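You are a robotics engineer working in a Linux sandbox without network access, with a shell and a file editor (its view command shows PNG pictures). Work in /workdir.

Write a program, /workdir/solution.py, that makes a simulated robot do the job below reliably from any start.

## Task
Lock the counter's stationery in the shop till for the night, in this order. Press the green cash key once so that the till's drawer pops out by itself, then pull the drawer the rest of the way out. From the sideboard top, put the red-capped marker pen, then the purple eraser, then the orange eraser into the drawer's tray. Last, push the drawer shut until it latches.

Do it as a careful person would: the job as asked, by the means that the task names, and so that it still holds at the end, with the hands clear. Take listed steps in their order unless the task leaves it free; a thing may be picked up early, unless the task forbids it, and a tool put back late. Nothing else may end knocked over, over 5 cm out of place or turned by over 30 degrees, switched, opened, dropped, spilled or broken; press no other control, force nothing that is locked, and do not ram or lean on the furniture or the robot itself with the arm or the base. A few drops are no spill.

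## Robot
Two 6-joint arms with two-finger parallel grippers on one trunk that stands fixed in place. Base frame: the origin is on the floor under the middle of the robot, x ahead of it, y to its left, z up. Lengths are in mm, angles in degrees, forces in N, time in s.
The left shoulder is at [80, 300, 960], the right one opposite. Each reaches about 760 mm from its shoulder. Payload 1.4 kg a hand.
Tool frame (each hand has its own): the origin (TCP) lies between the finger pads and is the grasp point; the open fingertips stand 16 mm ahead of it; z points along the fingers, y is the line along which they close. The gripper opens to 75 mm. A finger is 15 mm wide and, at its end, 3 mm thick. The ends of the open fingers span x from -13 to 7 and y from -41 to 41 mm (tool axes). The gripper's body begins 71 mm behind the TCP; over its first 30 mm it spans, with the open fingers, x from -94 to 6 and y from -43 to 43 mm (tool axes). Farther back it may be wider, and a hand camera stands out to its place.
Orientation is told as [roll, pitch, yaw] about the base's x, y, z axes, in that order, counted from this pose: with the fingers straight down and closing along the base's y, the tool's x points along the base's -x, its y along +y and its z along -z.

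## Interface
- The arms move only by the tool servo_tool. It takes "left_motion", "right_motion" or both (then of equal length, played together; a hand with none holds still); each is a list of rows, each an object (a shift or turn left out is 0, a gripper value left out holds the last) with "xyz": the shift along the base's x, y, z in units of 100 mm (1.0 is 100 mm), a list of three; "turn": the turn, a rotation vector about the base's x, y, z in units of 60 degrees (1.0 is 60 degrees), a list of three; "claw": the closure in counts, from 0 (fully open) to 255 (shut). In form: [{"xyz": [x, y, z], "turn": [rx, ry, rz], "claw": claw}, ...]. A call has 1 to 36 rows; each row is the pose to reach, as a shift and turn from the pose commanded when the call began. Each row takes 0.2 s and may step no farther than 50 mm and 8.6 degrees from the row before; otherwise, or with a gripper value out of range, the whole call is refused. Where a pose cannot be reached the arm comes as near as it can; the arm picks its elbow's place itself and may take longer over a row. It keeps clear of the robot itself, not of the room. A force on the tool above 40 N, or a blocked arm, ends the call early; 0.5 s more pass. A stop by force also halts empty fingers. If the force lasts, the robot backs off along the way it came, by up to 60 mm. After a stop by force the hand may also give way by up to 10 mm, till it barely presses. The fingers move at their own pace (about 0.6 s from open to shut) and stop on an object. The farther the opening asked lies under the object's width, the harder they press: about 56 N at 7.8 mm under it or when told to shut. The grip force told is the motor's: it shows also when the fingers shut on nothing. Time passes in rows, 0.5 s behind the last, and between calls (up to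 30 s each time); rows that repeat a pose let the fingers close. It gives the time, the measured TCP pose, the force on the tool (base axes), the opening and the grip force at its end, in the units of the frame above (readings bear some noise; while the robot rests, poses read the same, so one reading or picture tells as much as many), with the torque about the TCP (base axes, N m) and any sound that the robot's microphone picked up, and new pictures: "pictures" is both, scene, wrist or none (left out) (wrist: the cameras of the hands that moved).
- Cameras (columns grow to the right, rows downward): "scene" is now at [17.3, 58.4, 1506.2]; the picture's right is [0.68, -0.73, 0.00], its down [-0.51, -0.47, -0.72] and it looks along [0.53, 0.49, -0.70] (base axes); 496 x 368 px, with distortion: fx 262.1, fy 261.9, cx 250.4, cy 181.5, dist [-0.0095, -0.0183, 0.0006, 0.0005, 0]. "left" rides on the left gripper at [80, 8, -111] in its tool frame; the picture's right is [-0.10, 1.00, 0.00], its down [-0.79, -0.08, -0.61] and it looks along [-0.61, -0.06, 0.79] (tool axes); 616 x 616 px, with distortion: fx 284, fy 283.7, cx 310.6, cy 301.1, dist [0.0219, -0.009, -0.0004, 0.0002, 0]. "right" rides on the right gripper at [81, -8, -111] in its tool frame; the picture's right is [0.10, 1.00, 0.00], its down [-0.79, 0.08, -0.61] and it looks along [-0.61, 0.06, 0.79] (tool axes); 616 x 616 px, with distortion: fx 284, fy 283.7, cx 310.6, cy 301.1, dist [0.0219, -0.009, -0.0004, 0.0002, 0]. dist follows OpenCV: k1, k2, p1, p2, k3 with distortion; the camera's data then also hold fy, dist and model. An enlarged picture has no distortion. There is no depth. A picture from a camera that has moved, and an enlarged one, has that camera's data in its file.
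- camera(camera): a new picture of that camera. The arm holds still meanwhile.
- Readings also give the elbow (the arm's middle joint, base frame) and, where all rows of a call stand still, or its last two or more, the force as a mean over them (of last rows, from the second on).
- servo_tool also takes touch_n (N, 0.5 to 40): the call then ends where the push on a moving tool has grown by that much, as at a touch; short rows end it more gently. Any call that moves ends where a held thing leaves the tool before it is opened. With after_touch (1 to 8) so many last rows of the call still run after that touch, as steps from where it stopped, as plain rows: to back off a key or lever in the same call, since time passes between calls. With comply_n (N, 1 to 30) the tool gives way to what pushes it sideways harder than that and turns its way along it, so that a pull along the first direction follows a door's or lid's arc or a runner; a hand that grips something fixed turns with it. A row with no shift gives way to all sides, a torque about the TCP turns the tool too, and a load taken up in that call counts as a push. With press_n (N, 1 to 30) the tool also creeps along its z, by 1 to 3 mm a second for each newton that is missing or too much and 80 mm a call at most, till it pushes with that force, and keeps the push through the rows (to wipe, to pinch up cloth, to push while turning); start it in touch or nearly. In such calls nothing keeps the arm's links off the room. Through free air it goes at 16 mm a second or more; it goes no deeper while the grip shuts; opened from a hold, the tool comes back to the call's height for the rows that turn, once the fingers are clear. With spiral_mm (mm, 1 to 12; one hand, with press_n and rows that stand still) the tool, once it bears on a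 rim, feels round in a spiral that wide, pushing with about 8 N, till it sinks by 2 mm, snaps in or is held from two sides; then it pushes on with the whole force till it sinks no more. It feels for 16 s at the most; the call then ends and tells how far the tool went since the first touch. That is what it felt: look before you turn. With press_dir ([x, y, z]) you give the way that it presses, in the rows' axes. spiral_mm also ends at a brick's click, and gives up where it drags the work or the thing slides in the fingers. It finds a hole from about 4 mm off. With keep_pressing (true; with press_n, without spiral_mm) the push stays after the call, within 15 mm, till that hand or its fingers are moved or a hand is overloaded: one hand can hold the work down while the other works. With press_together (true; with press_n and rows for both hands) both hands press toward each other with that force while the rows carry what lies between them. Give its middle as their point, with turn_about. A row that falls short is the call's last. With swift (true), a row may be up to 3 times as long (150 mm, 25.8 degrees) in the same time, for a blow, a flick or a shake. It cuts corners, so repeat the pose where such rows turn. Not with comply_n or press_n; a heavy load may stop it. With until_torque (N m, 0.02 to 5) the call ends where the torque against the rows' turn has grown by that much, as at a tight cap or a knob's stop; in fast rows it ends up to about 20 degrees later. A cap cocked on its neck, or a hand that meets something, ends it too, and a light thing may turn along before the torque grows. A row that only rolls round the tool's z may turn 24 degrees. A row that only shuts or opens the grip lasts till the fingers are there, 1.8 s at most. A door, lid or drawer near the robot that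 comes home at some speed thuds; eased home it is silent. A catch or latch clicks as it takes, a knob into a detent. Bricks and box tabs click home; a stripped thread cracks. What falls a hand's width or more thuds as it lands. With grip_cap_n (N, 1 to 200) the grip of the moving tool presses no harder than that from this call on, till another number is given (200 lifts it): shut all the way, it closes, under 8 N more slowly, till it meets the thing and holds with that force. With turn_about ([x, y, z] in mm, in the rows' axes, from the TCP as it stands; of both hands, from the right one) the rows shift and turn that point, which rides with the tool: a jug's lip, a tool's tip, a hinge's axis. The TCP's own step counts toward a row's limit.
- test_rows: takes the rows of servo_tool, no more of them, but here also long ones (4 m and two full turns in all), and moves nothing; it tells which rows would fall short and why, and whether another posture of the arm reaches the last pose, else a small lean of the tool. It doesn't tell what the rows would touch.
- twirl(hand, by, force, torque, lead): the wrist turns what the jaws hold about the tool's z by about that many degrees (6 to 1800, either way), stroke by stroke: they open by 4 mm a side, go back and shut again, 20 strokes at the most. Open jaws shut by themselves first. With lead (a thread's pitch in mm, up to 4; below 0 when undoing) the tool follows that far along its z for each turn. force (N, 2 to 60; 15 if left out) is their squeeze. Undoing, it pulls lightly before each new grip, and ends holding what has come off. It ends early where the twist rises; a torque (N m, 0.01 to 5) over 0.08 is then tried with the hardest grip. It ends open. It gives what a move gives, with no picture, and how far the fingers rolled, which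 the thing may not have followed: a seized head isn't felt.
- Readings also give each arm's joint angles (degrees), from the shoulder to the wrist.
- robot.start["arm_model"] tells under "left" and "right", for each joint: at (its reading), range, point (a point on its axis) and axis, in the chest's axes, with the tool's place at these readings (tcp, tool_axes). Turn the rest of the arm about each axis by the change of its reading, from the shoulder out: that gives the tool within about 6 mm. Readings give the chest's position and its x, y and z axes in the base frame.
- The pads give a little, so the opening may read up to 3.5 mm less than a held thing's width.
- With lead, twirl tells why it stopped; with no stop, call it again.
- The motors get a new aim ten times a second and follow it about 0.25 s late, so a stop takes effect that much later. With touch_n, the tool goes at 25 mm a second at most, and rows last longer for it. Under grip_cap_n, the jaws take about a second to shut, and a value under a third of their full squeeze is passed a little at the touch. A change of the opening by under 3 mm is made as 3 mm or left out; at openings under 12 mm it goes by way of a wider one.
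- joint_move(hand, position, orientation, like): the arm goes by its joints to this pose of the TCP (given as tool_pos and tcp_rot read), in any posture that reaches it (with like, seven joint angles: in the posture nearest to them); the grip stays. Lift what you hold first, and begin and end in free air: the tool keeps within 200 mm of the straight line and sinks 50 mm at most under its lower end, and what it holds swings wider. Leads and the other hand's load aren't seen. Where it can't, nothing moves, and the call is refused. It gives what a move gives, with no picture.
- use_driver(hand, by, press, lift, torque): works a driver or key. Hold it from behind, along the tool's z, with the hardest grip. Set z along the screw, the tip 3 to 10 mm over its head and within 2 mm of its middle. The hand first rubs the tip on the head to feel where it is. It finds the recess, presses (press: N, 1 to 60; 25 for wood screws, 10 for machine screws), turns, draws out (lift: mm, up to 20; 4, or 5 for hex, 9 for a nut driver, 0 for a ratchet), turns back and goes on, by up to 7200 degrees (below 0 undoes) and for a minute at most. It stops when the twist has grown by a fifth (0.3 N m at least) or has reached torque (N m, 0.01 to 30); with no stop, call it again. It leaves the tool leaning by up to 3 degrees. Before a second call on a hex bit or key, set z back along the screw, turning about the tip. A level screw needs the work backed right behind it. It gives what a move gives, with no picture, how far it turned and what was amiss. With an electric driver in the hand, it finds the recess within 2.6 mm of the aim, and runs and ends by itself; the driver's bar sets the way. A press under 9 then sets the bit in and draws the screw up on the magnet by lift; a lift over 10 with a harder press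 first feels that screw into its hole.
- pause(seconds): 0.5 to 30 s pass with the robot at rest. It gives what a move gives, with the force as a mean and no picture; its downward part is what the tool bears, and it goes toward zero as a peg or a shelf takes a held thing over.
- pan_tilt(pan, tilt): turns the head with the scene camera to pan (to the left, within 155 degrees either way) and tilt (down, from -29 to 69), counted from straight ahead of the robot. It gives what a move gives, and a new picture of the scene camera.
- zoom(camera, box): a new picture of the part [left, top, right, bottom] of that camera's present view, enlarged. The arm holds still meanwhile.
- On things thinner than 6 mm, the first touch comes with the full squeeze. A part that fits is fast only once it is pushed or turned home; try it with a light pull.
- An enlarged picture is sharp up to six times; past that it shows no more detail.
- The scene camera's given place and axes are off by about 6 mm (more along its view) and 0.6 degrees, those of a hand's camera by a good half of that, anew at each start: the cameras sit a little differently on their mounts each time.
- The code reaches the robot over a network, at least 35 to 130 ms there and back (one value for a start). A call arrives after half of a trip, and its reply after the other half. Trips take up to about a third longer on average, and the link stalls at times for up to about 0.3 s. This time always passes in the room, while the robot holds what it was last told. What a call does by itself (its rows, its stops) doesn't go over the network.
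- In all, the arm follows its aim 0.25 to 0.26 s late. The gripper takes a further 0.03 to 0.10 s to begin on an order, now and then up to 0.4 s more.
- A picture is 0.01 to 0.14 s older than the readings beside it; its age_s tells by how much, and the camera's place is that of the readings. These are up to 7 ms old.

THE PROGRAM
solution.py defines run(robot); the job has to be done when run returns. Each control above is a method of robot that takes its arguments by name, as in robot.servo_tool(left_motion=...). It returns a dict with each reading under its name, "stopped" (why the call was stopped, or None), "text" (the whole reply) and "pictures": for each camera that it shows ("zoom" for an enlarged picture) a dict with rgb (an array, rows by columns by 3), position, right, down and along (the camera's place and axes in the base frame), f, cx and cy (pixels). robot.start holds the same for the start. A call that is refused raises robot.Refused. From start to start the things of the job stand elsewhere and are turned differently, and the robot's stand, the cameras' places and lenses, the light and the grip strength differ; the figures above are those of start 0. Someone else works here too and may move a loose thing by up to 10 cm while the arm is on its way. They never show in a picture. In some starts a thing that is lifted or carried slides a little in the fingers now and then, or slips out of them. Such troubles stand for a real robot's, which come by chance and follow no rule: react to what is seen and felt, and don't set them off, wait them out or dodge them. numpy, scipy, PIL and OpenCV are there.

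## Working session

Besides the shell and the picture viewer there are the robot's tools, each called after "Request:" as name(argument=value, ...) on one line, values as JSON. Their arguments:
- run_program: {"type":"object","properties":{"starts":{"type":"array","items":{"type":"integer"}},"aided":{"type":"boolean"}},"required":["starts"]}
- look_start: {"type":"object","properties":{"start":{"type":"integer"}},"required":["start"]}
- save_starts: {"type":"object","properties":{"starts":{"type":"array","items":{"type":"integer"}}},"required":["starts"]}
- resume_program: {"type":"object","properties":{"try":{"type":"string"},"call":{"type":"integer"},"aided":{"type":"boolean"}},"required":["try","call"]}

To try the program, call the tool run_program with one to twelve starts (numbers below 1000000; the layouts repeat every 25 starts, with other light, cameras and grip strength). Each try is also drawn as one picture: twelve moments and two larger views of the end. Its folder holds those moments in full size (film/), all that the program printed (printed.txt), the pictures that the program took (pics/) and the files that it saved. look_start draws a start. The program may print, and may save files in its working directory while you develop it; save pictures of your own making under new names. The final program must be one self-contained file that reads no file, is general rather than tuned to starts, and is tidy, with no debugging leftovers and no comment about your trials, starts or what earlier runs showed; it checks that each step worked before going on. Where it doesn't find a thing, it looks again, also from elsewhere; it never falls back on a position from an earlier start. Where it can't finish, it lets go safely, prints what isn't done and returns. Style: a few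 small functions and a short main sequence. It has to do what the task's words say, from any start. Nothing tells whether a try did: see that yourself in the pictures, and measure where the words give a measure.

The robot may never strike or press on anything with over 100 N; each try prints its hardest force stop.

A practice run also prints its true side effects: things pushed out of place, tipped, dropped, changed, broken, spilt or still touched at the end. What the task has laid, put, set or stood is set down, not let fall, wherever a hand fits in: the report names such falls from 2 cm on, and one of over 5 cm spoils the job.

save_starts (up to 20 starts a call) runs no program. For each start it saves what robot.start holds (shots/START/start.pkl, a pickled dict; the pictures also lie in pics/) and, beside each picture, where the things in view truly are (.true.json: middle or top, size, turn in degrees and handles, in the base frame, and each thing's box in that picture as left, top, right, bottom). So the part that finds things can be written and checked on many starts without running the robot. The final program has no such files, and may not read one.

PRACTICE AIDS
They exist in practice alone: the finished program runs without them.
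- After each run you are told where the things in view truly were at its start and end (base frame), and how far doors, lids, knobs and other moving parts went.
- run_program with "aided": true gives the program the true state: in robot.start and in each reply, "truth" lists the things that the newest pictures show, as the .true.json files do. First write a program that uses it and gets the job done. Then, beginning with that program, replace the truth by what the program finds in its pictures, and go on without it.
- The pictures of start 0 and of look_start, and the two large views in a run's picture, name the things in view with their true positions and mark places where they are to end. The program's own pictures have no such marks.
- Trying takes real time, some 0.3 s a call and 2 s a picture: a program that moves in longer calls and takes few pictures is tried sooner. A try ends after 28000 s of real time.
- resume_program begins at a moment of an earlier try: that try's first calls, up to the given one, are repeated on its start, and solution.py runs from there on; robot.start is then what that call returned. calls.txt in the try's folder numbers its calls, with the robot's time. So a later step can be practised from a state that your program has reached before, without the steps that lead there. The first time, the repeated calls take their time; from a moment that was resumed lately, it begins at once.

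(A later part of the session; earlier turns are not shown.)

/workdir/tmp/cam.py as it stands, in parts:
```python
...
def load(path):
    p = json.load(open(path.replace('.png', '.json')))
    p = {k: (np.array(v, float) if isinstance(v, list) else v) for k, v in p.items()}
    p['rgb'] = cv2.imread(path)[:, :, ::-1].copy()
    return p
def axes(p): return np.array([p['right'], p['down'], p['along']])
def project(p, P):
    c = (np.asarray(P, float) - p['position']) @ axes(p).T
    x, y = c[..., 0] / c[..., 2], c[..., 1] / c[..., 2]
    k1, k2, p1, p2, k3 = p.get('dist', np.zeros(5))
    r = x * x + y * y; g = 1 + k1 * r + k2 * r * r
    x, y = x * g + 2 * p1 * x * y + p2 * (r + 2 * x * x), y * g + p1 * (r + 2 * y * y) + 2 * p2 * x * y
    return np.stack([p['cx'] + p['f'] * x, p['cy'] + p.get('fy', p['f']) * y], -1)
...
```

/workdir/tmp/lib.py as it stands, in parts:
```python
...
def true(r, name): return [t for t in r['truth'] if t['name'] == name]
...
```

View /workdir/tmp/a.png

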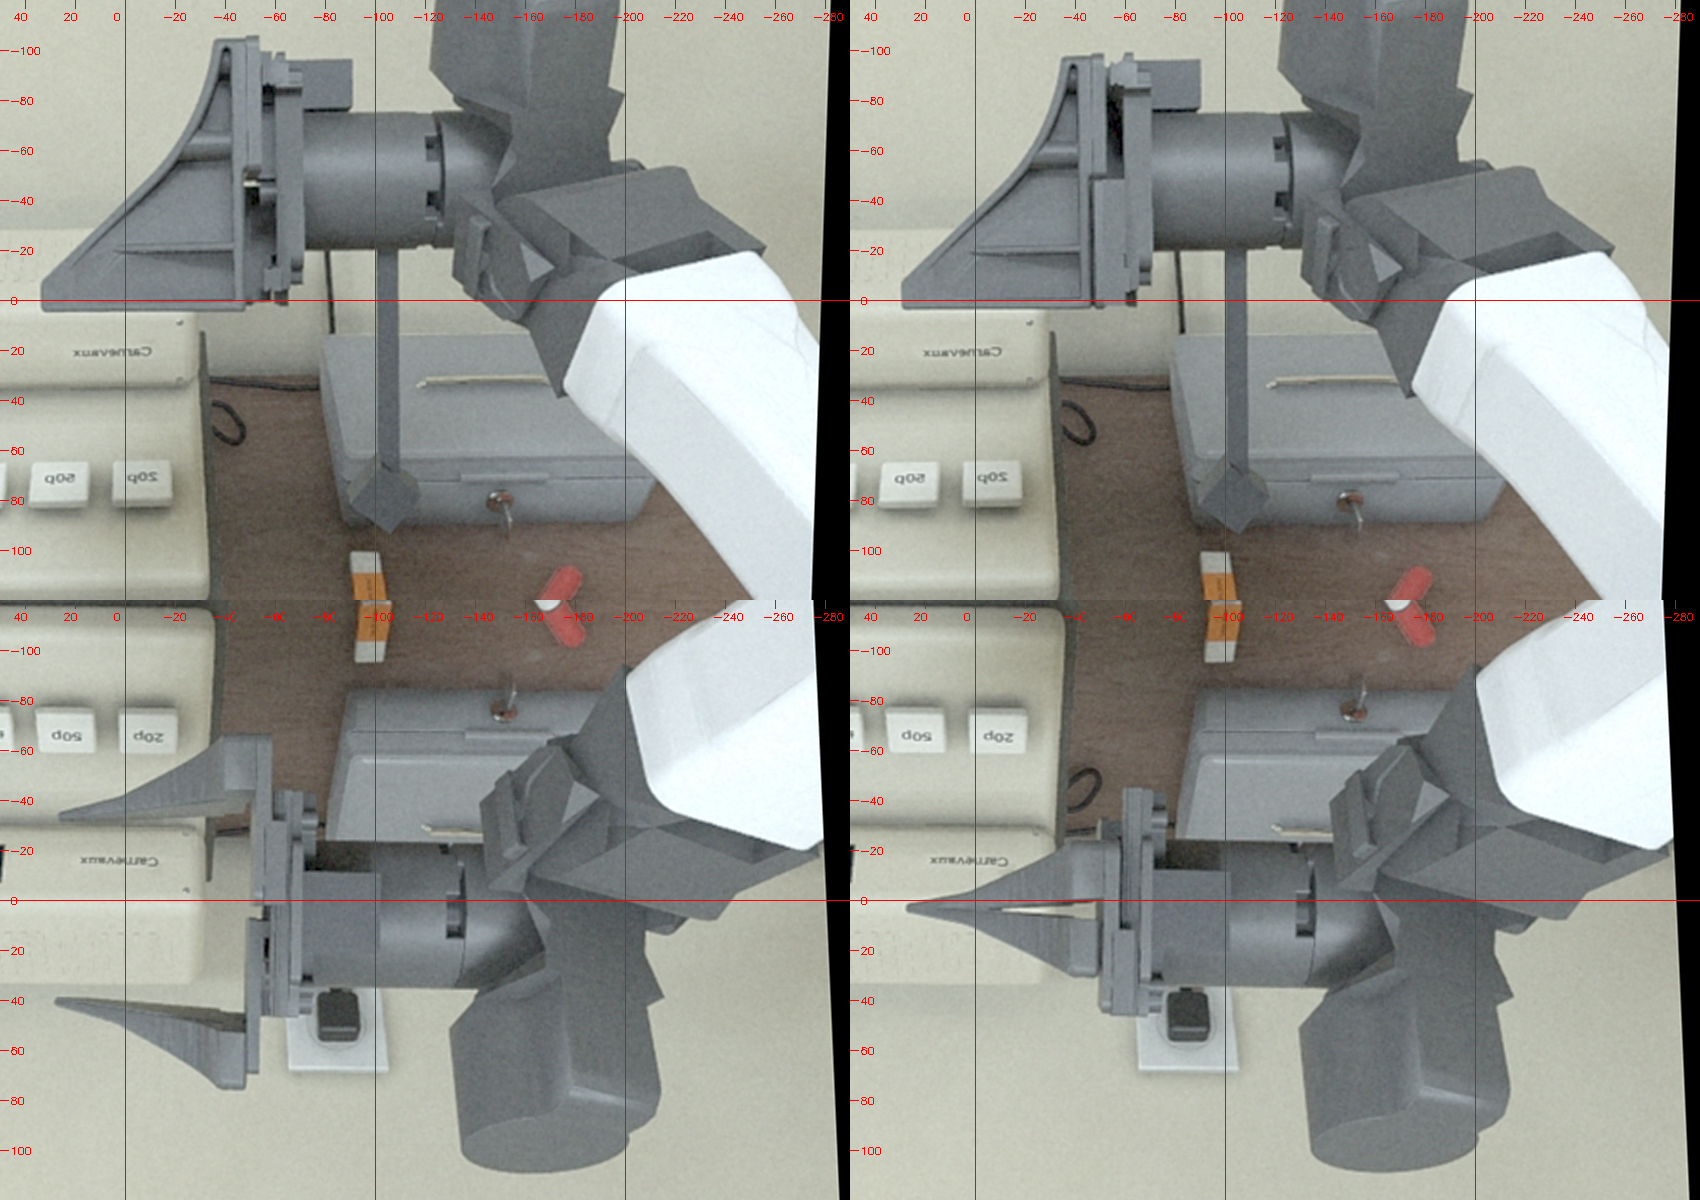

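```bash
cd /workdir
cat > tmp/layouts.py <<'EOF'
import json, glob, numpy as np
def layout(s):
    T=[]
    for f in glob.glob(f'/workdir/shots/{s}/pics/*.true.json'): T+=json.load(open(f))['things']
    k=[t for t in T if t['name']=='cash till key'][0]; d=[t for t in T if t['name']=='till drawer'][0]
    u=-np.array(d['axis']); u/=np.linalg.norm(u); v=np.array([-u[1],u[0],0])
    o=np.array(k['centre'])+70*u+112*v; o[2]=800
    things={tuple(t['centre']):t for t in T if t['name'] in('eraser','marker pen')}
    return o,np.c_[u,v,[0,0,1]],list(things.values())
if __name__=='__main__':
    for s in range(25):
        o,A,th=layout(s); out=[]
        for t in th:
            c=np.array(t['centre']); l=A.T@(c-o); d=c[:2]-[60,300]
            rel=(t['yaw']-np.degrees(np.arctan2(d[1],d[0]))+90)%180-90
            out.append(f"{t['name'][0]} u{l[0]:.0f} v{l[1]:.0f} r{np.hypot(*d):.0f} a{rel:.0f}")
        k=o+A@[-70,-112,0]
        print(s,'key L%.0f R%.0f |'%(np.hypot(*(k[:2]-[60,300])),np.hypot(*(k[:2]-[60,-300]))),' | '.join(out))
EOF
python3 tmp/layouts.py
```

```text
0 key L607 R830 | e u-11 v215 r480 a50
1 key L685 R840 | m u-71 v265 r441 a-65 | e u-170 v234 r368 a-17 | e u4 v218 r528 a-6
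2 key L836 R600 | m u-106 v392 r569 a-4 | e u-165 v214 r566 a-1 | e u-56 v204 r669 a3
3 key L685 R840 | m u-124 v231 r409 a13 | e u-180 v318 r320 a-71 | e u31 v217 r554 a-43
4 key L770 R611 | m u-167 v396 r504 a-89 | e u-55 v282 r621 a-33 | e u-34 v353 r636 a50
5 key L840 R654 | m u-93 v394 r628 a39 | e u-151 v205 r608 a5 | e u-46 v280 r688 a15
6 key L699 R800 | m u-74 v340 r383 a-68 | e u-142 v213 r396 a-75
7 key L765 R554 | m u-160 v376 r462 a-51 | e u-21 v290 r613 a83 | e u-50 v192 r614 a26
8 key L916 R566 | m u-94 v401 r570 a-1 | e u-172 v264 r572 a-45 | e u6 v210 r748 a52
9 key L836 R600 | m u-133 v309 r561 a4 | e u-32 v307 r658 a-58 | e u-95 v238 r620 a-35
10 key L615 R784 | m u-147 v306 r291 a-79 | e u-40 v338 r389 a54 | e u-45 v243 r408 a33
11 key L699 R800 | m u-124 v326 r343 a46 | e u-91 v252 r411 a-86 | e u-16 v272 r464 a-75
12 key L840 R654 | m u-140 v374 r582 a64 | e u-149 v250 r596 a32 | e u-64 v270 r673 a-79
13 key L838 R551 | m u-142 v373 r500 a88 | e u-150 v252 r541 a-88 | e u-93 v219 r607 a-78
14 key L840 R654 | m u-133 v427 r587 a44 | e u-173 v309 r558 a-58 | e u-29 v283 r704 a-49
15 key L685 R840 | m u-120 v319 r376 a42 | e u-109 v214 r431 a30 | e u5 v216 r530 a-83
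16 key L765 R554 | m u-142 v326 r487 a-4 | e u-147 v256 r501 a44 | e u-70 v219 r586 a-56
17 key L836 R600 | m u-101 v383 r576 a-4 | e u-159 v280 r545 a-59 | e u-74 v297 r621 a-4
18 key L711 R638 | m u-161 v321 r512 a80 | e u-58 v338 r616 a79 | e u-61 v260 r609 a-80
19 key L607 R830 | m u-134 v248 r353 a-23 | e u-19 v223 r471 a28
20 key L607 R830 | e u-90 v273 r391 a-15 | e u64 v218 r552 a-11
21 key L770 R611 | m u-62 v371 r608 a59 | e u-157 v263 r524 a-22 | e u-34 v252 r647 a54
22 key L768 R861 | m u-83 v372 r428 a77 | e u-174 v290 r392 a-69 | e u-146 v201 r473 a41
23 key L838 R551 | m u-133 v410 r499 a17 | e u-172 v331 r486 a72 | e u-26 v281 r640 a80
24 key L607 R830 | e u-63 v301 r414 a-8 | e u78 v225 r565 a-17
```

```bash
cd /workdir; cat > tmp/fitkeys.py <<'EOF'
import sys; sys.path.insert(0,'/workdir/tmp')
from cam import *
import itertools
DIRS=np.array([[np.cos(a),np.sin(a)] for a in np.radians(np.arange(0,360,15))])
def rbox(c,size,r):
    s=np.array(list(itertools.product((-1,1),repeat=3)))
    d=np.array([v for v in itertools.product((0,1),repeat=3) if any(v)],float); d/=np.linalg.norm(d,axis=1)[:,None]
    return (np.array(c)+s[:,None]*(np.array(size)/2-r+r*d[None])).reshape(-1,3)
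def blobs(p,h0,h1,s0,v0=30):
    hsv=cv2.cvtColor(cv2.GaussianBlur(p['rgb'],(0,0),.7),cv2.COLOR_RGB2HSV)
    m=((hsv[...,0]>=h0)&(hsv[...,0]<=h1)&(hsv[...,1]>=s0)&(hsv[...,2]>=v0)).astype(np.uint8)
    m=cv2.morphologyEx(m,cv2.MORPH_OPEN,np.ones((3,3)))
    return [c[:,0].astype(float) for c in cv2.findContours(m,cv2.RETR_EXTERNAL,cv2.CHAIN_APPROX_NONE)[0] if cv2.contourArea(c)>100]
def near(bl,u): return min(bl,key=lambda c:np.linalg.norm(c.mean(0)-u))
def about(p,x,c):
    R=Rot.from_rotvec(np.radians(x[3:])).as_matrix()
    return {**p,'position':c+R@(p['position']-c)+x[:3],**{k:R@p[k] for k in('right','down','along')}}
def tcp_of(p,hand):
    s=1 if hand=='left' else -1
    A=np.array([[-.097*s,.995,0],[-.787,-.077*s,-.612],[-.609,-.06*s,.791]])
    R=axes(p).T@A
    return p['position']-R@[80.5,8.3*s,-111],R
def fit_hand(p,hand,o,A):
    c,R=tcp_of(p,hand)
    M=[o+rbox([-70,v,134],[40,40,8],2)@A.T for v in(-112,-56)]
    g=near(blobs(p,40,90,50),project(p,M[0].mean(0)))
    a=near(blobs(p,12,28,170),project(p,M[1].mean(0))+g.mean(0)-project(p,M[0].mean(0)))
    H=[(b@DIRS.T).max(0)+.4 for b in(g,a)]
    f=lambda x:np.r_[np.concatenate([(project(about(p,x,c),m)@DIRS.T).max(0)-h for m,h in zip(M,H)])/1.,x[:3]/20,x[3:]/10]
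    r=least_squares(f,np.zeros(6),loss='soft_l1')
    return r.x,np.std(r.fun[:-6]),R
if __name__=='__main__':
    np.set_printoptions(suppress=True,precision=1)
    for n in('003','004','016'):
        p=load(f'runs/004_start16/pics/{n}_right.png')
        print(fit_hand(p,'right',np.array([680,-120,800.]),np.eye(3))[:2])
EOF
python3 tmp/fitkeys.py
```

```text
(array([-7.6, -7.1, -1.2,  0.6, -1.3, -0.6]), np.float64(0.948045397683967))
(array([-5.7, -6.4, -2.9,  0.1, -0.9, -1.6]), np.float64(1.1552603715982257))
(array([-6.5, -5.3, -1.1,  0.3, -0.8, -0.8]), np.float64(0.8616373161268961))
```

```bash
cd /workdir
mkdir -p src; cat > src/a_head.py <<'EOF'
"""Lock the stationery in the shop till: open the drawer, put three things in, shut it.

The head camera finds the till and the things, a search over hand poses picks a hand and a way to
reach each place, the hand camera corrects the last stretch, and heights are found by touch.
Lengths are in mm and angles in degrees. A pose is (TCP position, tool axes) in the base frame.
"""
import itertools
from collections import namedtuple

import cv2
import numpy as np
from scipy.optimize import differential_evolution, least_squares
from scipy.spatial.transform import Rotation

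# The arms: heading, shoulder, elbow, wrist pitch, wrist yaw, roll.
SIDE = {'left': 1, 'right': -1}
UPPER_ARM, FOREARM, FOREARM_BEND, WRIST, HAND, CRANK = 264.0, 252.3, 13.76, 73.9, 166.4, 43.9
JOINT_RANGE = np.array([[-148, -88, 2, -88, -88, -118], [148, 118, 175, 88, 88, 118]])
UP = np.array([0.0, 0.0, 1.0])
DOWN = np.diag([-1.0, 1.0, -1.0])

# The hand in tool axes: a finger's outline (x, thickness, z) and the rest as balls (x, y, z, radius).
FINGER = np.array([(6, 0, 16), (-4, 3, 16), (6, 3, 16), (6, 6, 0), (6, 12, -15), (6, 20, -30), (6, 28, -45),
                   (6, 28, -62), (-20, 6, 1), (-36, 12, -14), (-54, 20, -29), (-75, 26, -42), (-94, 28, -52),
                   (-22, 20, -30), (-20, 28, -47), (-48, 28, -47)], float)
PALM = np.array([(x, y, -74, 7) for x in (0, -30, -60, -88) for y in (-37, 37)]
                + [(0, 0, -74, 7), (-85, 0, -90, 14), (-44, 0, -105, 30), (-44, 0, -140, 32),
                   (-44, 0, -170, 42), (15, 0, -111, 7), (45, 0, -111, 7)], float)
FINGERTIP = np.array([2.0, 0.0, 16.0])
PINCH = np.array([0.0, 0.0, 10.0])
FULL_OPENING = 75

# The till in its own axes: x into the till, y to its left, z up from the middle of its foot.
TOP_Z = 800.0
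KEY_TOP, KEY_X, KEY_PITCH = 138, -70, 56
CASH_KEY = np.array([KEY_X, -2 * KEY_PITCH, KEY_TOP], float)
TRAVEL, FRONT_X, FRONT_THICKNESS, FRONT_TOP = 150, -182, 10, 84
TRAY_X, TRAY_Y, TRAY_FLOOR = (-171, -61), 145, 16

Thing = namedtuple('Thing', 'name colour size')
THINGS = (Thing('marker pen', 'red', (135, 18, 18)),
          Thing('purple eraser', 'purple', (62, 22, 12)),
          Thing('orange eraser', 'orange', (62, 22, 12)))

Box = namedtuple('Box', 'centre half yaw margin')
Plan = namedtuple('Plan', 'cost hand values')


class Failed(Exception):
    """A step of the job could not be done."""


EOF
cat > src/b_kin.py <<'EOF'
# ---------------------------------------------------------------- geometry

def turn(axes, *angles):
    """Rotation(s) about the named moving axes, one after the other."""
    angles = np.stack(np.broadcast_arrays(*angles), -1)
    return Rotation.from_euler(axes, angles, degrees=True).as_matrix()


def tool_axes(heading, tilt, lean):
    """Fingers tilted from straight down toward the heading, closing across it at a slope of lean."""
    return turn('ZXY', heading, lean, -tilt) @ DOWN


def wrap(angle, period=360):
    return (angle + period / 2) % period - period / 2


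def corners(size):
    return np.array(list(itertools.product((-0.5, 0.5), repeat=3))) * size


def shoulder(hand):
    return np.array([60.0, 300.0 * SIDE[hand], 960.0])


def forward(hand, joints):
    heading, upper, elbow, pitch, yaw, roll = np.moveaxis(joints, -1, 0)
    links = ((20, 90), (UPPER_ARM, upper), (FOREARM, upper + elbow - FOREARM_BEND), (WRIST, upper + elbow + pitch))
    wrist = shoulder(hand) + sum(length * turn('ZY', heading, angle)[..., 2] for length, angle in links)
    axes = turn('ZY', heading, upper + elbow + pitch) @ turn('XZ', yaw, roll)
    return wrist + axes @ [CRANK, 0, HAND], axes


def inverse(hand, place, axes):
    """Joint angles for the pose(s), and how far the elbow could still stretch."""
    x, y, z = np.moveaxis(place - axes @ [CRANK, 0, HAND] - shoulder(hand), -1, 0)
    heading = np.degrees(np.arctan2(y, x))
    local = turn('Z', -heading) @ axes
    pitch = np.arctan2(local[..., 0, 2], local[..., 2, 2]) % (2 * np.pi)
    yaw = -np.arcsin(np.clip(local[..., 1, 2], -1, 1))
    roll = np.arctan2(local[..., 1, 0], local[..., 1, 1])
    out, up = np.hypot(x, y) - 20 - WRIST * np.sin(pitch), z - WRIST * np.cos(pitch)
    span = np.hypot(out, up)
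    elbow = np.arccos(np.clip((span ** 2 - UPPER_ARM ** 2 - FOREARM ** 2) / (2 * UPPER_ARM * FOREARM), -1, 1))
    upper = np.arctan2(out, up) - np.arctan2(FOREARM * np.sin(elbow), UPPER_ARM + FOREARM * np.cos(elbow))
    angles = np.degrees(np.stack([np.radians(heading), upper, elbow, pitch - upper - elbow, yaw, roll], -1))
    return angles + [0, 0, FOREARM_BEND, -FOREARM_BEND, 0, 0], UPPER_ARM + FOREARM - span


def carried(place, axes, points):
    """Points given in the axes of the pose(s), in the base frame."""
    return place[..., None, :] + points @ np.swapaxes(axes, -1, -2)


def finger_points(opening):
    right = FINGER + np.multiply.outer(opening, [[0, 0.5, 0]])
    return np.concatenate([right, right * [1, -1, 1]], -2)


def hand_balls(hand, place, axes, opening):
    """Centres and radii of balls that cover the fingers, the hand, its camera and the wrist."""
    palm = np.vstack([PALM, (80, 8 * SIDE[hand], -111, 13)])
    joints = inverse(hand, place, axes)[0]
    link = turn('ZY', joints[..., 0], joints[..., 1:4].sum(-1))
    wrist = carried(place - axes @ [CRANK, 0, HAND], link, np.array([(-70, 0, 0), (0, 0, -WRIST)]))
    centres = np.concatenate([carried(place, axes, finger_points(opening)), carried(place, axes, palm[:, :3]), wrist], -2)
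    return centres, np.r_[np.zeros(2 * len(FINGER)), palm[:, 3], 45, 50]


def gaps(centres, radii, boxes):
    """The least distance from the balls to each box, as a share of the margin that it asks for."""
    x, y, z = np.moveaxis(centres, -1, 0).astype(np.float32)
    shares = []
    for centre, half, yaw, margin in boxes:
        cos, sin = float(np.cos(np.radians(yaw))), float(np.sin(np.radians(yaw)))
        dx, dy, dz = x - float(centre[0]), y - float(centre[1]), z - float(centre[2])
        a, b, c = (abs(d) - float(h) for d, h in zip((cos * dx + sin * dy, cos * dy - sin * dx, dz), half))
        outside = np.sqrt(np.maximum(a, 0) ** 2 + np.maximum(b, 0) ** 2 + np.maximum(c, 0) ** 2)
        shares.append((outside + np.minimum(np.maximum(np.maximum(a, b), c), 0) - radii).min(-1) / margin)
    return np.stack(shares, -1)


def penalty(share):
    """Nothing while a margin is kept, a little as it shrinks and much when it is all but gone."""
    return 2 * np.clip(1 - share, 0, 1) ** 2 + 30 * np.maximum(0.2 - share, 0)


def strain(hand, place, axes, opening, boxes, floor=TOP_Z):
    """How near the pose(s) are to the arm's limits, to the boxes and, fingers apart, to the floor."""
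    joints, stretch = inverse(hand, place, axes)
    room = np.minimum(joints - JOINT_RANGE[0], JOINT_RANGE[1] - joints).min(-1)
    centres, radii = hand_balls(hand, place, axes, opening)
    height = (centres[..., 2] - radii)[..., radii > 0].min(-1) - floor
    return (penalty(stretch / 25) + penalty(room / 15) + penalty(height / 25)
            + penalty(gaps(centres, radii, boxes)).sum(-1))


def search(cost, bounds, hands=SIDE, rounds=60):
    """The hand and the values within the bounds for which cost(hand, *values) is least."""
    plans = []
    for hand in hands:
        best = differential_evolution(lambda values: cost(hand, *values), bounds, popsize=20, maxiter=rounds, tol=0,
                                      strategy='randtobest1bin', recombination=0.9, vectorized=True,
                                      updating='deferred', polish=False, seed=0)
        plans.append(Plan(best.fun, hand, best.x))
    return min(plans)


EOF
cat > src/c_world.py <<'EOF'
# ---------------------------------------------------------------- what stands on the sideboard

class Counter:
    """The till's place, its drawer, and the boxes that the hands have to keep off."""

    def __init__(self, origin, yaw):
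        self.origin, self.yaw, self.axes = origin, yaw, turn('Z', yaw)
        self.drawer = 0.0
        self.things = {}
        self.clutter = []

    def at(self, x, y, z):
        return self.origin + np.stack(np.broadcast_arrays(x, y, z), -1) @ self.axes.T

    def local(self, point):
        return (point - self.origin) @ self.axes

    def box(self, x, y, z, margin=20):
        return Box(self.at(np.mean(x), np.mean(y), np.mean(z)), np.ptp([x, y, z], axis=1) / 2, self.yaw, margin)

    def till(self):
        """Foot, key deck, the keys but the cash key, and display."""
        return [self.box((-170, 170), (-165, 165), (0, 90)), self.box((-150, 165), (-155, 155), (90, 125), 15),
                self.box((-90, -50), (-76, 132), (125, KEY_TOP)), self.box((50, 165), (-155, 155), (125, 205))]

    def cash_key(self):
        return self.box((-90, -50), (-132, -92), (125, KEY_TOP))

    def drawer_front(self, out):
        return self.box((FRONT_X - out, FRONT_X + FRONT_THICKNESS - out), (-163, 163), (0, FRONT_TOP))

    def drawer_walls(self, out):
        """The tray's two sides, and the part of the drawer behind it."""
        front, back = TRAY_X[0] - out, TRAY_X[1] - out
        return [self.box((front, back), (side * TRAY_Y, side * (TRAY_Y + 7)), (0, 66)) for side in (1, -1)] + [
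            self.box((back, TRAY_X[1]), (-TRAY_Y - 7, TRAY_Y + 7), (0, 66))]

    def loose(self, but=None):
        return self.clutter + [box for thing, box in self.things.items() if thing != but]

    def everything(self, but=None):
        return (self.till() + [self.cash_key(), self.drawer_front(self.drawer)] + self.drawer_walls(self.drawer)
                + self.loose(but))


# ---------------------------------------------------------------- choosing the hand's poses

def by_tip(tip, axes):
    return tip - axes @ FINGERTIP, axes


def backed_off(pose, distance=50):
    """The pose from which to come in: above it and a little behind."""
    place, axes = pose
    way = UP - 0.4 * axes[..., 2]
    return place + distance * way / np.linalg.norm(way, axis=-1, keepdims=True), axes


def plan_press(counter):
    """Shut fingertips on the cash key, with room for the key's stroke and the drawer's jump."""
    boxes = counter.till() + counter.loose() + [counter.box((FRONT_X - TRAVEL, -170), (-163, 163), (0, FRONT_TOP))]

    def pose(heading, tilt, roll, dx, dy):
        axes = tool_axes(heading, tilt, 0) @ turn('Z', roll)
        return by_tip(counter.at(*CASH_KEY) + np.stack([dx, dy, 0 * dx], -1), axes)

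    def cost(hand, heading, tilt, roll, dx, dy):
        place, axes = pose(heading, tilt, roll, dx, dy)
        return (strain(hand, place - 3 * UP, axes, 0, boxes) + strain(hand, *backed_off((place, axes)), 0, boxes)
                + ((tilt - 25) / 60) ** 2 + (roll / 150) ** 2 + (dx ** 2 + dy ** 2) / 10 ** 2)

    plan = search(cost, [(-120, 120), (0, 80), (-110, 110), (-9, 9), (-9, 9)])
    return plan, pose(*plan.values)


def plan_pull(counter, opening):
    """Fingers astride the top edge of the drawer's front."""
    def pose(out, y, heading, tilt, lean):
        axes = tool_axes(counter.yaw + 90 * np.sign(heading), tilt, lean)
        return by_tip(counter.at(FRONT_X + FRONT_THICKNESS / 2 - out, y, FRONT_TOP - 18), axes)

    def cost(hand, y, heading, tilt, lean):
        return (sum(strain(hand, *pose(out, y, heading, tilt, lean), opening, counter.till() + counter.drawer_walls(out))
                    for out in (counter.drawer, TRAVEL))
                + strain(hand, *backed_off(pose(counter.drawer, y, heading, tilt, lean)), opening, counter.till())
                + (y / 120) ** 2 + ((tilt - 10) / 40) ** 2 + (lean / 8) ** 2)

    plan = search(cost, [(-110, 110), (-1, 1), (-10, 45), (-12, 12)])
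    return plan, pose(counter.drawer, *plan.values)


def plan_push(counter):
    """Shut fingertips against the drawer's face, from wide open to a little past shut."""
    def pose(out, y, swivel, tilt):
        return by_tip(counter.at(FRONT_X - out, y, 55), tool_axes(counter.yaw + swivel, tilt, 0))

    def cost(hand, y, swivel, tilt):
        return (sum(strain(hand, *pose(out, y, swivel, tilt), 0, counter.till()[1:] + counter.loose(), TOP_Z - 20)
                    for out in (counter.drawer + 40, -25))
                + (y / 120) ** 2 + (swivel / 25) ** 2 + ((tilt - 55) / 10) ** 2)

    plan = search(cost, [(-110, 110), (-35, 35), (48, 65)])
    return plan, pose(counter.drawer, *plan.values)


Grasp = namedtuple('Grasp', 'pose opening width load cost')


def resting(pinch, axes, points, floor):
    """The pose with the pinch over that place and the lowest of the tool's points on the floor."""
    place = pinch - axes @ PINCH
    return place + np.multiply.outer(floor - carried(place, axes, points)[..., 2].min(-1), UP), axes


def grasp_on(lying, heading, tilt, lean, shift, spare):
    """A pinch across a thing or, if it is short enough, from end to end; it turns in line with the jaws."""
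    length, breadth, height = 2 * lying.half
    endwise = (abs(wrap(heading - lying.yaw, 180)) > 55) & (length < FULL_OPENING - 10)
    skew = wrap(heading - lying.yaw - 90 * endwise, 180)
    along, width = np.where(endwise, breadth, length), np.where(endwise, length, breadth)
    offset = shift * (along / 2 - 8)
    axes = tool_axes(heading, tilt, lean)
    pinch = lying.centre + turn('Z', heading - skew)[..., 0] * offset[..., None]
    pose = resting(pinch, axes, finger_points(width), lying.centre[2] - height / 2)
    outline = np.array(list(itertools.product(np.linspace(-0.5, 0.5, 7), (-0.5, 0.5), (-0.5, 0.5))))
    size = np.stack(np.broadcast_arrays(along, width, height), -1)
    middle = pinch - turn('Z', heading)[..., 0] * offset[..., None]
    load = (carried(middle, turn('Z', heading), outline * size[..., None, :]) - pose[0][..., None, :]) @ axes
    opening = np.minimum(width + spare + 40 * abs(np.sin(np.radians(skew))), FULL_OPENING)
    cost = ((tilt - 10) / 60) ** 2 + (lean * width / 220) ** 2 + (skew / np.where(endwise, 10, 16)) ** 2
    cost += (shift / 0.6) ** 2 + 2.5 * endwise + ((36 - spare) / 18) ** 2
    return Grasp(pose, opening, width, load, cost)


def laid_at(counter, grasp, floor, x, y, heading, tilt, lean):
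    """The pose that rests the held thing on the floor with its middle at x, y of the till."""
    axes = tool_axes(heading, tilt, lean)
    pinch = counter.at(x, y, 0) + (axes @ (PINCH - grasp.load.mean(-2))[..., None])[..., 0]
    return resting(pinch, axes, np.concatenate([grasp.load, finger_points(grasp.width)], -2), floor)


def taking_cost(hand, lying, grasp, boxes):
    floor = lying.centre[2] - lying.half[2]
    return grasp.cost + sum(strain(hand, *pose, grasp.opening, boxes, floor)
                            for pose in (grasp.pose, backed_off(grasp.pose))) / 1.5


def laying_cost(hand, grasp, pose, floor, boxes):
    load = carried(*pose, grasp.load)
    fall = load[..., 2].mean(-1) - floor - np.ptp(carried(*grasp.pose, grasp.load)[..., 2], axis=-1) / 2
    return ((fall / 7) ** 2 + penalty(gaps(load, 0, boxes)).sum(-1)
            + sum(strain(hand, *p, np.minimum(grasp.width + 14, FULL_OPENING), boxes, floor)
                  for p in (pose, (pose[0] + 45 * UP, pose[1]), (pose[0] + 90 * UP, pose[1]))) / 2)


GRASP_BOUNDS = [(-170, 170), (-20, 58), (-20, 20), (-1, 1), (14, 36)]
LAY_BOUNDS = [(-170, 170), (-20, 55), (-25, 25)]


def tray_site(counter):
    middle = np.mean(TRAY_X) - counter.drawer
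    return TOP_Z + TRAY_FLOOR, [(middle - 22, middle + 22), (-105, 105)], lambda x, y: ((x - middle) / 25) ** 2


def handy_site(counter):
    """The sideboard beside the till, best where a hand reaches both it and the tray with ease."""
    tray = counter.at(np.mean(TRAY_X) - counter.drawer, 60, 0)

    def stretch(x, y):
        return np.min([sum(np.maximum(np.linalg.norm((place - shoulder(hand))[..., :2], axis=-1) - 500, 0)
                           for place in (counter.at(x, y, 0), tray)) for hand in SIDE], 0) / 25

    return TOP_Z, [(-145, -40), (225, 420)], stretch


def plan_carry(counter, thing, site):
    """A grasp and a place to lay the thing, chosen together since the grasp limits the laying."""
    lying, boxes = counter.things[thing], counter.everything(but=thing)
    floor, area, site_cost = site

    def cost(hand, *values):
        grasp = grasp_on(lying, *values[:5])
        pose = laid_at(counter, grasp, floor, *values[5:])
        return (taking_cost(hand, lying, grasp, boxes) + laying_cost(hand, grasp, pose, floor, boxes)
                + site_cost(*values[5:7]) + (values[9] / 20) ** 2)

    near = [hand for hand in SIDE if np.linalg.norm(lying.centre - shoulder(hand)) < 760] or SIDE
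    return search(cost, GRASP_BOUNDS + area + LAY_BOUNDS, near, rounds=100)


EOF
cat > tmp/plantest.py <<'EOF'
import sys,time; sys.path.insert(0,'/workdir/tmp')
exec(''.join(open(f'/workdir/src/{n}.py').read() for n in('a_head','b_kin','c_world')))
from layouts import layout
np.set_printoptions(suppress=True,precision=0,linewidth=200)
def world(s):
    o,A,th=layout(s); c=Counter(o,np.degrees(np.arctan2(A[1,0],A[0,0])))
    c.clutter=[c.box((16,184),(265,515),(0,95)),c.box((-10,16),(378,402),(20,52),12),c.box((-132,-108),(348,372),(0,2),4)]
    k=1
    for t in th:
        if t['name']=='eraser': T=THINGS[k]; k+=1
        else: T=THINGS[0]
        c.things[T]=Box(np.array(t['centre']),np.array(T.size)/2,t['yaw'],10)
    return c
if __name__=='__main__':
  q=np.array([20,30,70,40,25,60.]); print(inverse('left',*forward('left',q)))
  for s in map(int,sys.argv[2:]) if sys.argv[2:] else range(25):
    c=world(s); t0=time.time()
    if sys.argv[1]=='till':
        a,pa=plan_press(c); c.drawer=102; b,_=plan_pull(c,40); c.drawer=150; d,_=plan_push(c)
        print(s,*[f'| {p.hand[0]} {p.cost:.1f} {p.values}' for p in(a,b,d)],inverse(a.hand,*pa)[1].round(),f'{time.time()-t0:.1f}s')
    else:
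        c.drawer=150
        for T in THINGS:
            if T not in c.things: continue
            t0=time.time(); p=plan_carry(c,T,tray_site(c)); g=grasp_on(c.things[T],*p.values[:5]); v=p.values.copy(); v[3]*=10
            print(s,T.name[:3],p.hand[0],f'{p.cost:.1f} take {taking_cost(p.hand,c.things[T],g,c.everything(T)):.1f} w{g.width:.0f} skew {wrap(v[0]-c.things[T].yaw,90):.0f}',v,f'{time.time()-t0:.1f}s')
            c.things[T]=Box(c.at(*p.values[5:7],TRAY_FLOOR+T.size[2]/2),np.array(T.size)/2,p.values[7]+90*(g.width>50),10)
EOF
python3 tmp/plantest.py till
```

```text
Traceback (most recent call last):
  File "/workdir/tmp/plantest.py", line 15, in <module>
    q=np.array([20,30,70,40,25,60.]); print(inverse('left',*forward('left',q)))
                                            ~~~~~~~^^^^^^^^^^^^^^^^^^^^^^^^^^^
  File "<string>", line 98, in inverse
ValueError: all input arrays must have the same shape
```

```bash
cd /workdir; python3 - <<'EOF'
s=open('src/b_kin.py').read()
a=s.index("def turn("); b=s.index("def tool_axes")
s=s[:a]+'''def turn(axes, *angles):
    """Rotation(s) about the named moving axes, one after the other."""
    total = np.eye(3)
    for axis, angle in zip(axes, angles):
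        cross = np.cross(np.eye(3), np.eye(3)['XYZ'.index(axis)])
        angle = np.radians(angle)[..., None, None]
        total = total @ (np.eye(3) + np.sin(angle) * cross + (1 - np.cos(angle)) * (cross @ cross))
    return total


'''+s[b:]
open('src/b_kin.py','w').write(s)
EOF
python3 tmp/plantest.py till
```

```text
(array([20., 30., 70., 40., 25., 60.]), np.float64(60.909424736025585))
0 | l 0.7 [-0. 45. -0. -0. -0.] | l 0.0 [ 0. -0. 10.  0.] | l 0.2 [-0.  0. 57.] 37.0 1.1s
1 | l 1.1 [ 11.  55. -58.   0.  -1.] | l 0.0 [ 6. -0. 13.  0.] | l 0.2 [-0.  0. 57.] 29.0 1.2s
2 | r 0.6 [ 2. 43.  0. -0. -0.] | r 0.0 [ 0.  0. 10.  0.] | r 0.2 [-0.  0. 57.] 37.0 1.1s
3 | l 1.1 [ 11.  55. -58.   0.  -1.] | l 0.0 [ 6. -0. 13.  0.] | l 0.2 [-0.  0. 57.] 29.0 1.1s
4 | r 0.7 [11. 45. -0. -0. -0.] | r 0.0 [-2.  1. 13. -0.] | r 0.2 [-0. -0. 57.] 36.0 1.0s
5 | r 0.8 [ 6. 53. -0. -0. -0.] | r 0.1 [-4.  0. 20. -1.] | r 0.2 [-0. -0. 57.] 32.0 1.1s
6 | l 1.3 [  8.  58. -61.   0.  -1.] | l 0.0 [13. -1. 17.  0.] | r 0.2 [ 4. -0. 57.] 27.0 1.0s
7 | r 0.5 [ 7. 35. -0. -0. -0.] | r 0.0 [ 0.  1. 10. -0.] | r 0.2 [-0.  0. 57.] 41.0 1.0s
8 | r 0.5 [-13.  37.  -0.  -0.   0.] | r 0.0 [-0.  1. 10. -0.] | r 1.0 [-85.   6.  56.] 40.0 1.1s
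9 | r 0.6 [ 2. 43.  0. -0. -0.] | r 0.0 [ 0.  0. 10.  0.] | r 0.2 [-0.  0. 57.] 37.0 1.1s
10 | l 0.7 [-6. 46.  0.  0. -0.] | l 0.0 [-0. -1. 10.  0.] | r 0.2 [ 0.  0. 57.] 36.0 1.1s
11 | l 1.3 [  8.  58. -61.   0.  -1.] | l 0.0 [13. -1. 17.  0.] | r 0.2 [ 4. -0. 57.] 27.0 1.1s
12 | r 0.8 [ 6. 53. -0. -0. -0.] | r 0.1 [-4.  0. 20. -1.] | r 0.2 [-0. -0. 57.] 32.0 1.1s
13 | r 0.5 [-3. 35.  0. -0. -0.] | r 0.0 [-0. -0. 10. -0.] | r 0.4 [51. -2. 57.] 42.0 1.1s
14 | r 0.8 [ 6. 53. -0. -0. -0.] | r 0.1 [-4.  0. 20. -1.] | r 0.2 [-0. -0. 57.] 32.0 1.1s
15 | l 1.1 [ 11.  55. -58.   0.  -1.] | l 0.0 [ 6. -0. 13.  0.] | l 0.2 [-0.  0. 57.] 29.0 1.1s
16 | r 0.5 [ 7. 35. -0. -0. -0.] | r 0.0 [ 0.  1. 10. -0.] | r 0.2 [-0.  0. 57.] 41.0 1.1s
17 | r 0.6 [ 2. 43.  0. -0. -0.] | r 0.0 [ 0.  0. 10.  0.] | r 0.2 [-0.  0. 57.] 37.0 1.1s
18 | r 0.8 [20. 51. -0. -0. -0.] | l 0.0 [ 5. -1. 16.  0.] | l 0.2 [-0.  0. 57.] 33.0 1.1s
19 | l 0.7 [-0. 45. -0. -0. -0.] | l 0.0 [ 0. -0. 10.  0.] | l 0.2 [-0.  0. 57.] 37.0 1.1s
20 | l 0.7 [-0. 45. -0. -0. -0.] | l 0.0 [ 0. -0. 10.  0.] | l 0.2 [-0.  0. 57.] 37.0 1.1s
21 | r 0.7 [11. 45. -0. -0. -0.] | r 0.0 [-2.  1. 13. -0.] | r 0.2 [-0. -0. 57.] 36.0 1.1s
22 | l 4.3 [  2.  74. -49.  -8.  -3.] | l 0.3 [30. -0. 28.  0.] | l 0.3 [34. -3. 57.] 10.0 1.2s
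23 | r 0.5 [-3. 35.  0. -0. -0.] | r 0.0 [-0. -0. 10. -0.] | r 0.4 [51. -2. 57.] 42.0 1.1s
24 | l 0.7 [-0. 45. -0. -0. -0.] | l 0.0 [ 0. -0. 10.  0.] | l 0.2 [-0.  0. 57.] 37.0 1.1s
```

```bash
cd /workdir; (python3 tmp/plantest.py carry 2 4 5 7 8 9 12 > tmp/o1.txt &  python3 tmp/plantest.py carry 13 14 18 21 23 10 11 22 > tmp/o2.txt; wait); cat tmp/o1.txt tmp/o2.txt
```

```text
(array([20., 30., 70., 40., 25., 60.]), np.float64(60.909424736025585))
2 mar l 0.8 take 0.3 w18 skew 1 [ -11.   39.   -0.    1.   36. -260.   58.  -75.   40.   -1.] 1.5s
2 pur r 2.2 take 1.6 w22 skew 7 [ -21.   49.    4.   -3.   32. -266.  -54.   87.   47.    3.] 3.0s
2 ora l 8.1 take 2.4 w22 skew -0 [ -20.   47.   -9.   -1.   26. -285.   17.  -60.   44.   -6.] 3.0s
4 mar l 0.4 take 0.1 w18 skew 1 [ -85.   22.    3.   -0.   36. -263.   58.  -90.   22.    3.] 1.5s
4 pur l 0.9 take 0.3 w22 skew -0 [ -41.   43.    0.    0.   36. -266.  -51.  -90.   44.    1.] 1.5s
4 ora l 8.9 take 1.8 w22 skew -6 [  42.   47.   -4.   -6.   35. -283.   46. -136.   27.   14.] 1.5s
5 mar l 0.8 take 0.4 w18 skew -1 [  36.   45.   -1.   -1.   36. -264.   57.  -86.   46.   -0.] 1.5s
5 pur l 4.2 take 2.2 w22 skew -0 [ -16.   47.   -9.   -2.   27. -262.  -60.  -25.   45.  -20.] 2.9s
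5 ora l 10.9 take 1.6 w22 skew -3 [   0.   50.   -4.   -4.   35. -288.    0.  -96.   33.   20.] 1.5s
7 mar l 0.3 take 0.0 w18 skew 0 [ -56.   20.    0.   -0.   36. -263.   58.  -89.   20.    2.] 3.2s
7 pur l 5.0 take 3.5 w62 skew 3 [ -16.   48.   -0.   -0.   36. -261.  -74.  -17.   42.   -8.] 1.6s
7 ora l 7.4 take 5.5 w62 skew 9 [ -77.   52.    2.   -1.   36. -244.   11.  -15.   40.    2.] 3.2s
8 mar l 2.3 take 0.6 w18 skew -0 [ -24.   48.    2.   -2.   36. -260.   59.  -84.   49.    6.] 2.8s
8 pur r 0.7 take 0.5 w22 skew -4 [  93.    6.   -6.   -0.   36. -271.  -83.    1.    8.   -3.] 2.7s
8 ora r 9.1 take 8.0 w22 skew -10 [   9.   48.  -19.    2.   14. -262.  -39.   -4.   43.   -3.] 1.4s
9 mar l 0.7 take 0.3 w18 skew 0 [ -13.   42.    0.   -0.   36. -266.   58.  -90.   42.    1.] 3.0s
9 pur l 5.4 take 3.1 w22 skew 10 [ -62.   49.   13.    0.   32. -265.  -59.  -27.   48.  -18.] 1.5s
9 ora l 2.2 take 0.3 w22 skew 2 [ -55.   43.   -0.   -0.   35. -266.   63.  -90.   43.   -0.] 3.1s
12 mar l 1.1 take 0.7 w18 skew -5 [  54.   45.   -2.   -3.   36. -265.   52.  -89.   45.    1.] 1.5s
12 pur l 2.7 take 0.3 w22 skew -1 [  14.   43.   -2.    0.   36. -266.  -61.  -25.   45.  -19.] 3.1s
12 ora l 7.6 take 3.3 w62 skew -1 [  -3.   49.   -1.   -1.   36. -269.   58.  -55.   39.    1.] 1.6s
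(array([20., 30., 70., 40., 25., 60.]), np.float64(60.909424736025585))
13 mar l 1.0 take 0.5 w18 skew 5 [-104.   36.    4.   -2.   36. -264.   58.  -90.   36.    4.] 3.0s
13 pur r 1.4 take 1.4 w22 skew 4 [  66.   24.   -6.   -2.   36. -265.  -61.   -0.   24.   -1.] 3.2s
13 ora r 6.6 take 6.2 w62 skew -5 [ -23.   54.   -3.   -1.   36. -263.  -65.   -2.   31.   -3.] 3.1s
14 mar l 0.8 take 0.3 w18 skew -0 [  45.   45.    0.   -0.   36. -264.   57.  -85.   45.    0.] 1.6s
14 pur l 2.4 take 0.3 w22 skew 0 [ -69.   43.   -2.    0.   36. -266.  -57.  -25.   45.  -19.] 3.3s
14 ora l 8.3 take 5.4 w22 skew 20 [ -40.   54.    9.   -4.   35. -261.   30.  -87.   45.    9.] 1.7s
18 mar l 0.3 take 0.1 w18 skew -0 [ -94.    8.    4.    0.   36. -261.   58.  -89.    8.    3.] 1.6s
18 pur l 3.1 take 3.0 w62 skew 2 [  -3.   36.    0.    0.   36. -265.  -62.    0.   27.    0.] 1.6s
18 ora l 6.1 take 2.7 w62 skew -0 [   9.   35.    1.   -1.   36. -261.   69. -128.   16.    4.] 1.6s
21 mar l 1.1 take 0.7 w18 skew -6 [  53.   46.   -5.   -1.   36. -266.  -35.  -89.   46.   -1.] 1.6s
21 pur l 0.0 take 0.0 w22 skew 0 [ -34.   22.   -0.   -0.   36. -266.   71.   -5.   22.   -0.] 3.2s
21 ora l 4.0 take 2.2 w22 skew -16 [  27.   46.   -8.    2.   34. -261.  105.    7.   40.    7.] 1.4s
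23 mar l 0.6 take 0.3 w18 skew -0 [   4.   40.    0.   -0.   36. -267.   58.  -90.   41.    0.] 2.8s
23 pur r 0.3 take 0.2 w22 skew -0 [  49.   34.   -0.    0.   36. -262.  -62.   -0.   31.   -0.] 2.7s
23 ora r 6.2 take 4.6 w22 skew -24 [  34.   52.   -6.   -1.   36. -266. -105.  -18.   40.   -6.] 2.9s
10 mar l 0.2 take 0.0 w18 skew 0 [ -51.    6.    0.   -0.   36. -262.    6.  -45.    5.    1.] 1.5s
10 pur l 1.5 take 0.7 w22 skew -1 [  90.   45.   -3.   -1.   34. -266. -101.  -45.   44.   -0.] 1.5s
10 ora l 0.6 take 0.1 w22 skew 0 [  57.   25.   -1.   -1.   34. -268.  101.   49.   25.    5.] 1.5s
11 mar l 0.2 take 0.0 w18 skew 1 [  63.    9.    0.   -1.   36. -262.   57.  -45.    8.    1.] 1.5s
11 pur l 0.7 take 0.1 w22 skew 0 [ -76.   28.   -1.   -0.   36. -266.  -45.   35.   29.  -12.] 1.5s
11 ora l 7.0 take 3.5 w62 skew 3 [  35.   47.    1.   -1.   36. -261.   41.  -82.   14.    2.] 1.4s
22 mar l 0.3 take 0.1 w18 skew 0 [  99.   23.   -0.   -0.   36. -264.   58.  -44.   23.    1.] 1.4s
22 pur l 1.0 take 0.3 w22 skew 0 [ -64.   43.    0.   -1.   36. -266.  -51.  -45.   45.    1.] 1.5s
22 ora l 7.5 take 3.0 w62 skew 1 [ -49.   45.   -1.   -0.   36. -269.   60.  -12.   37.    1.] 1.4s
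```

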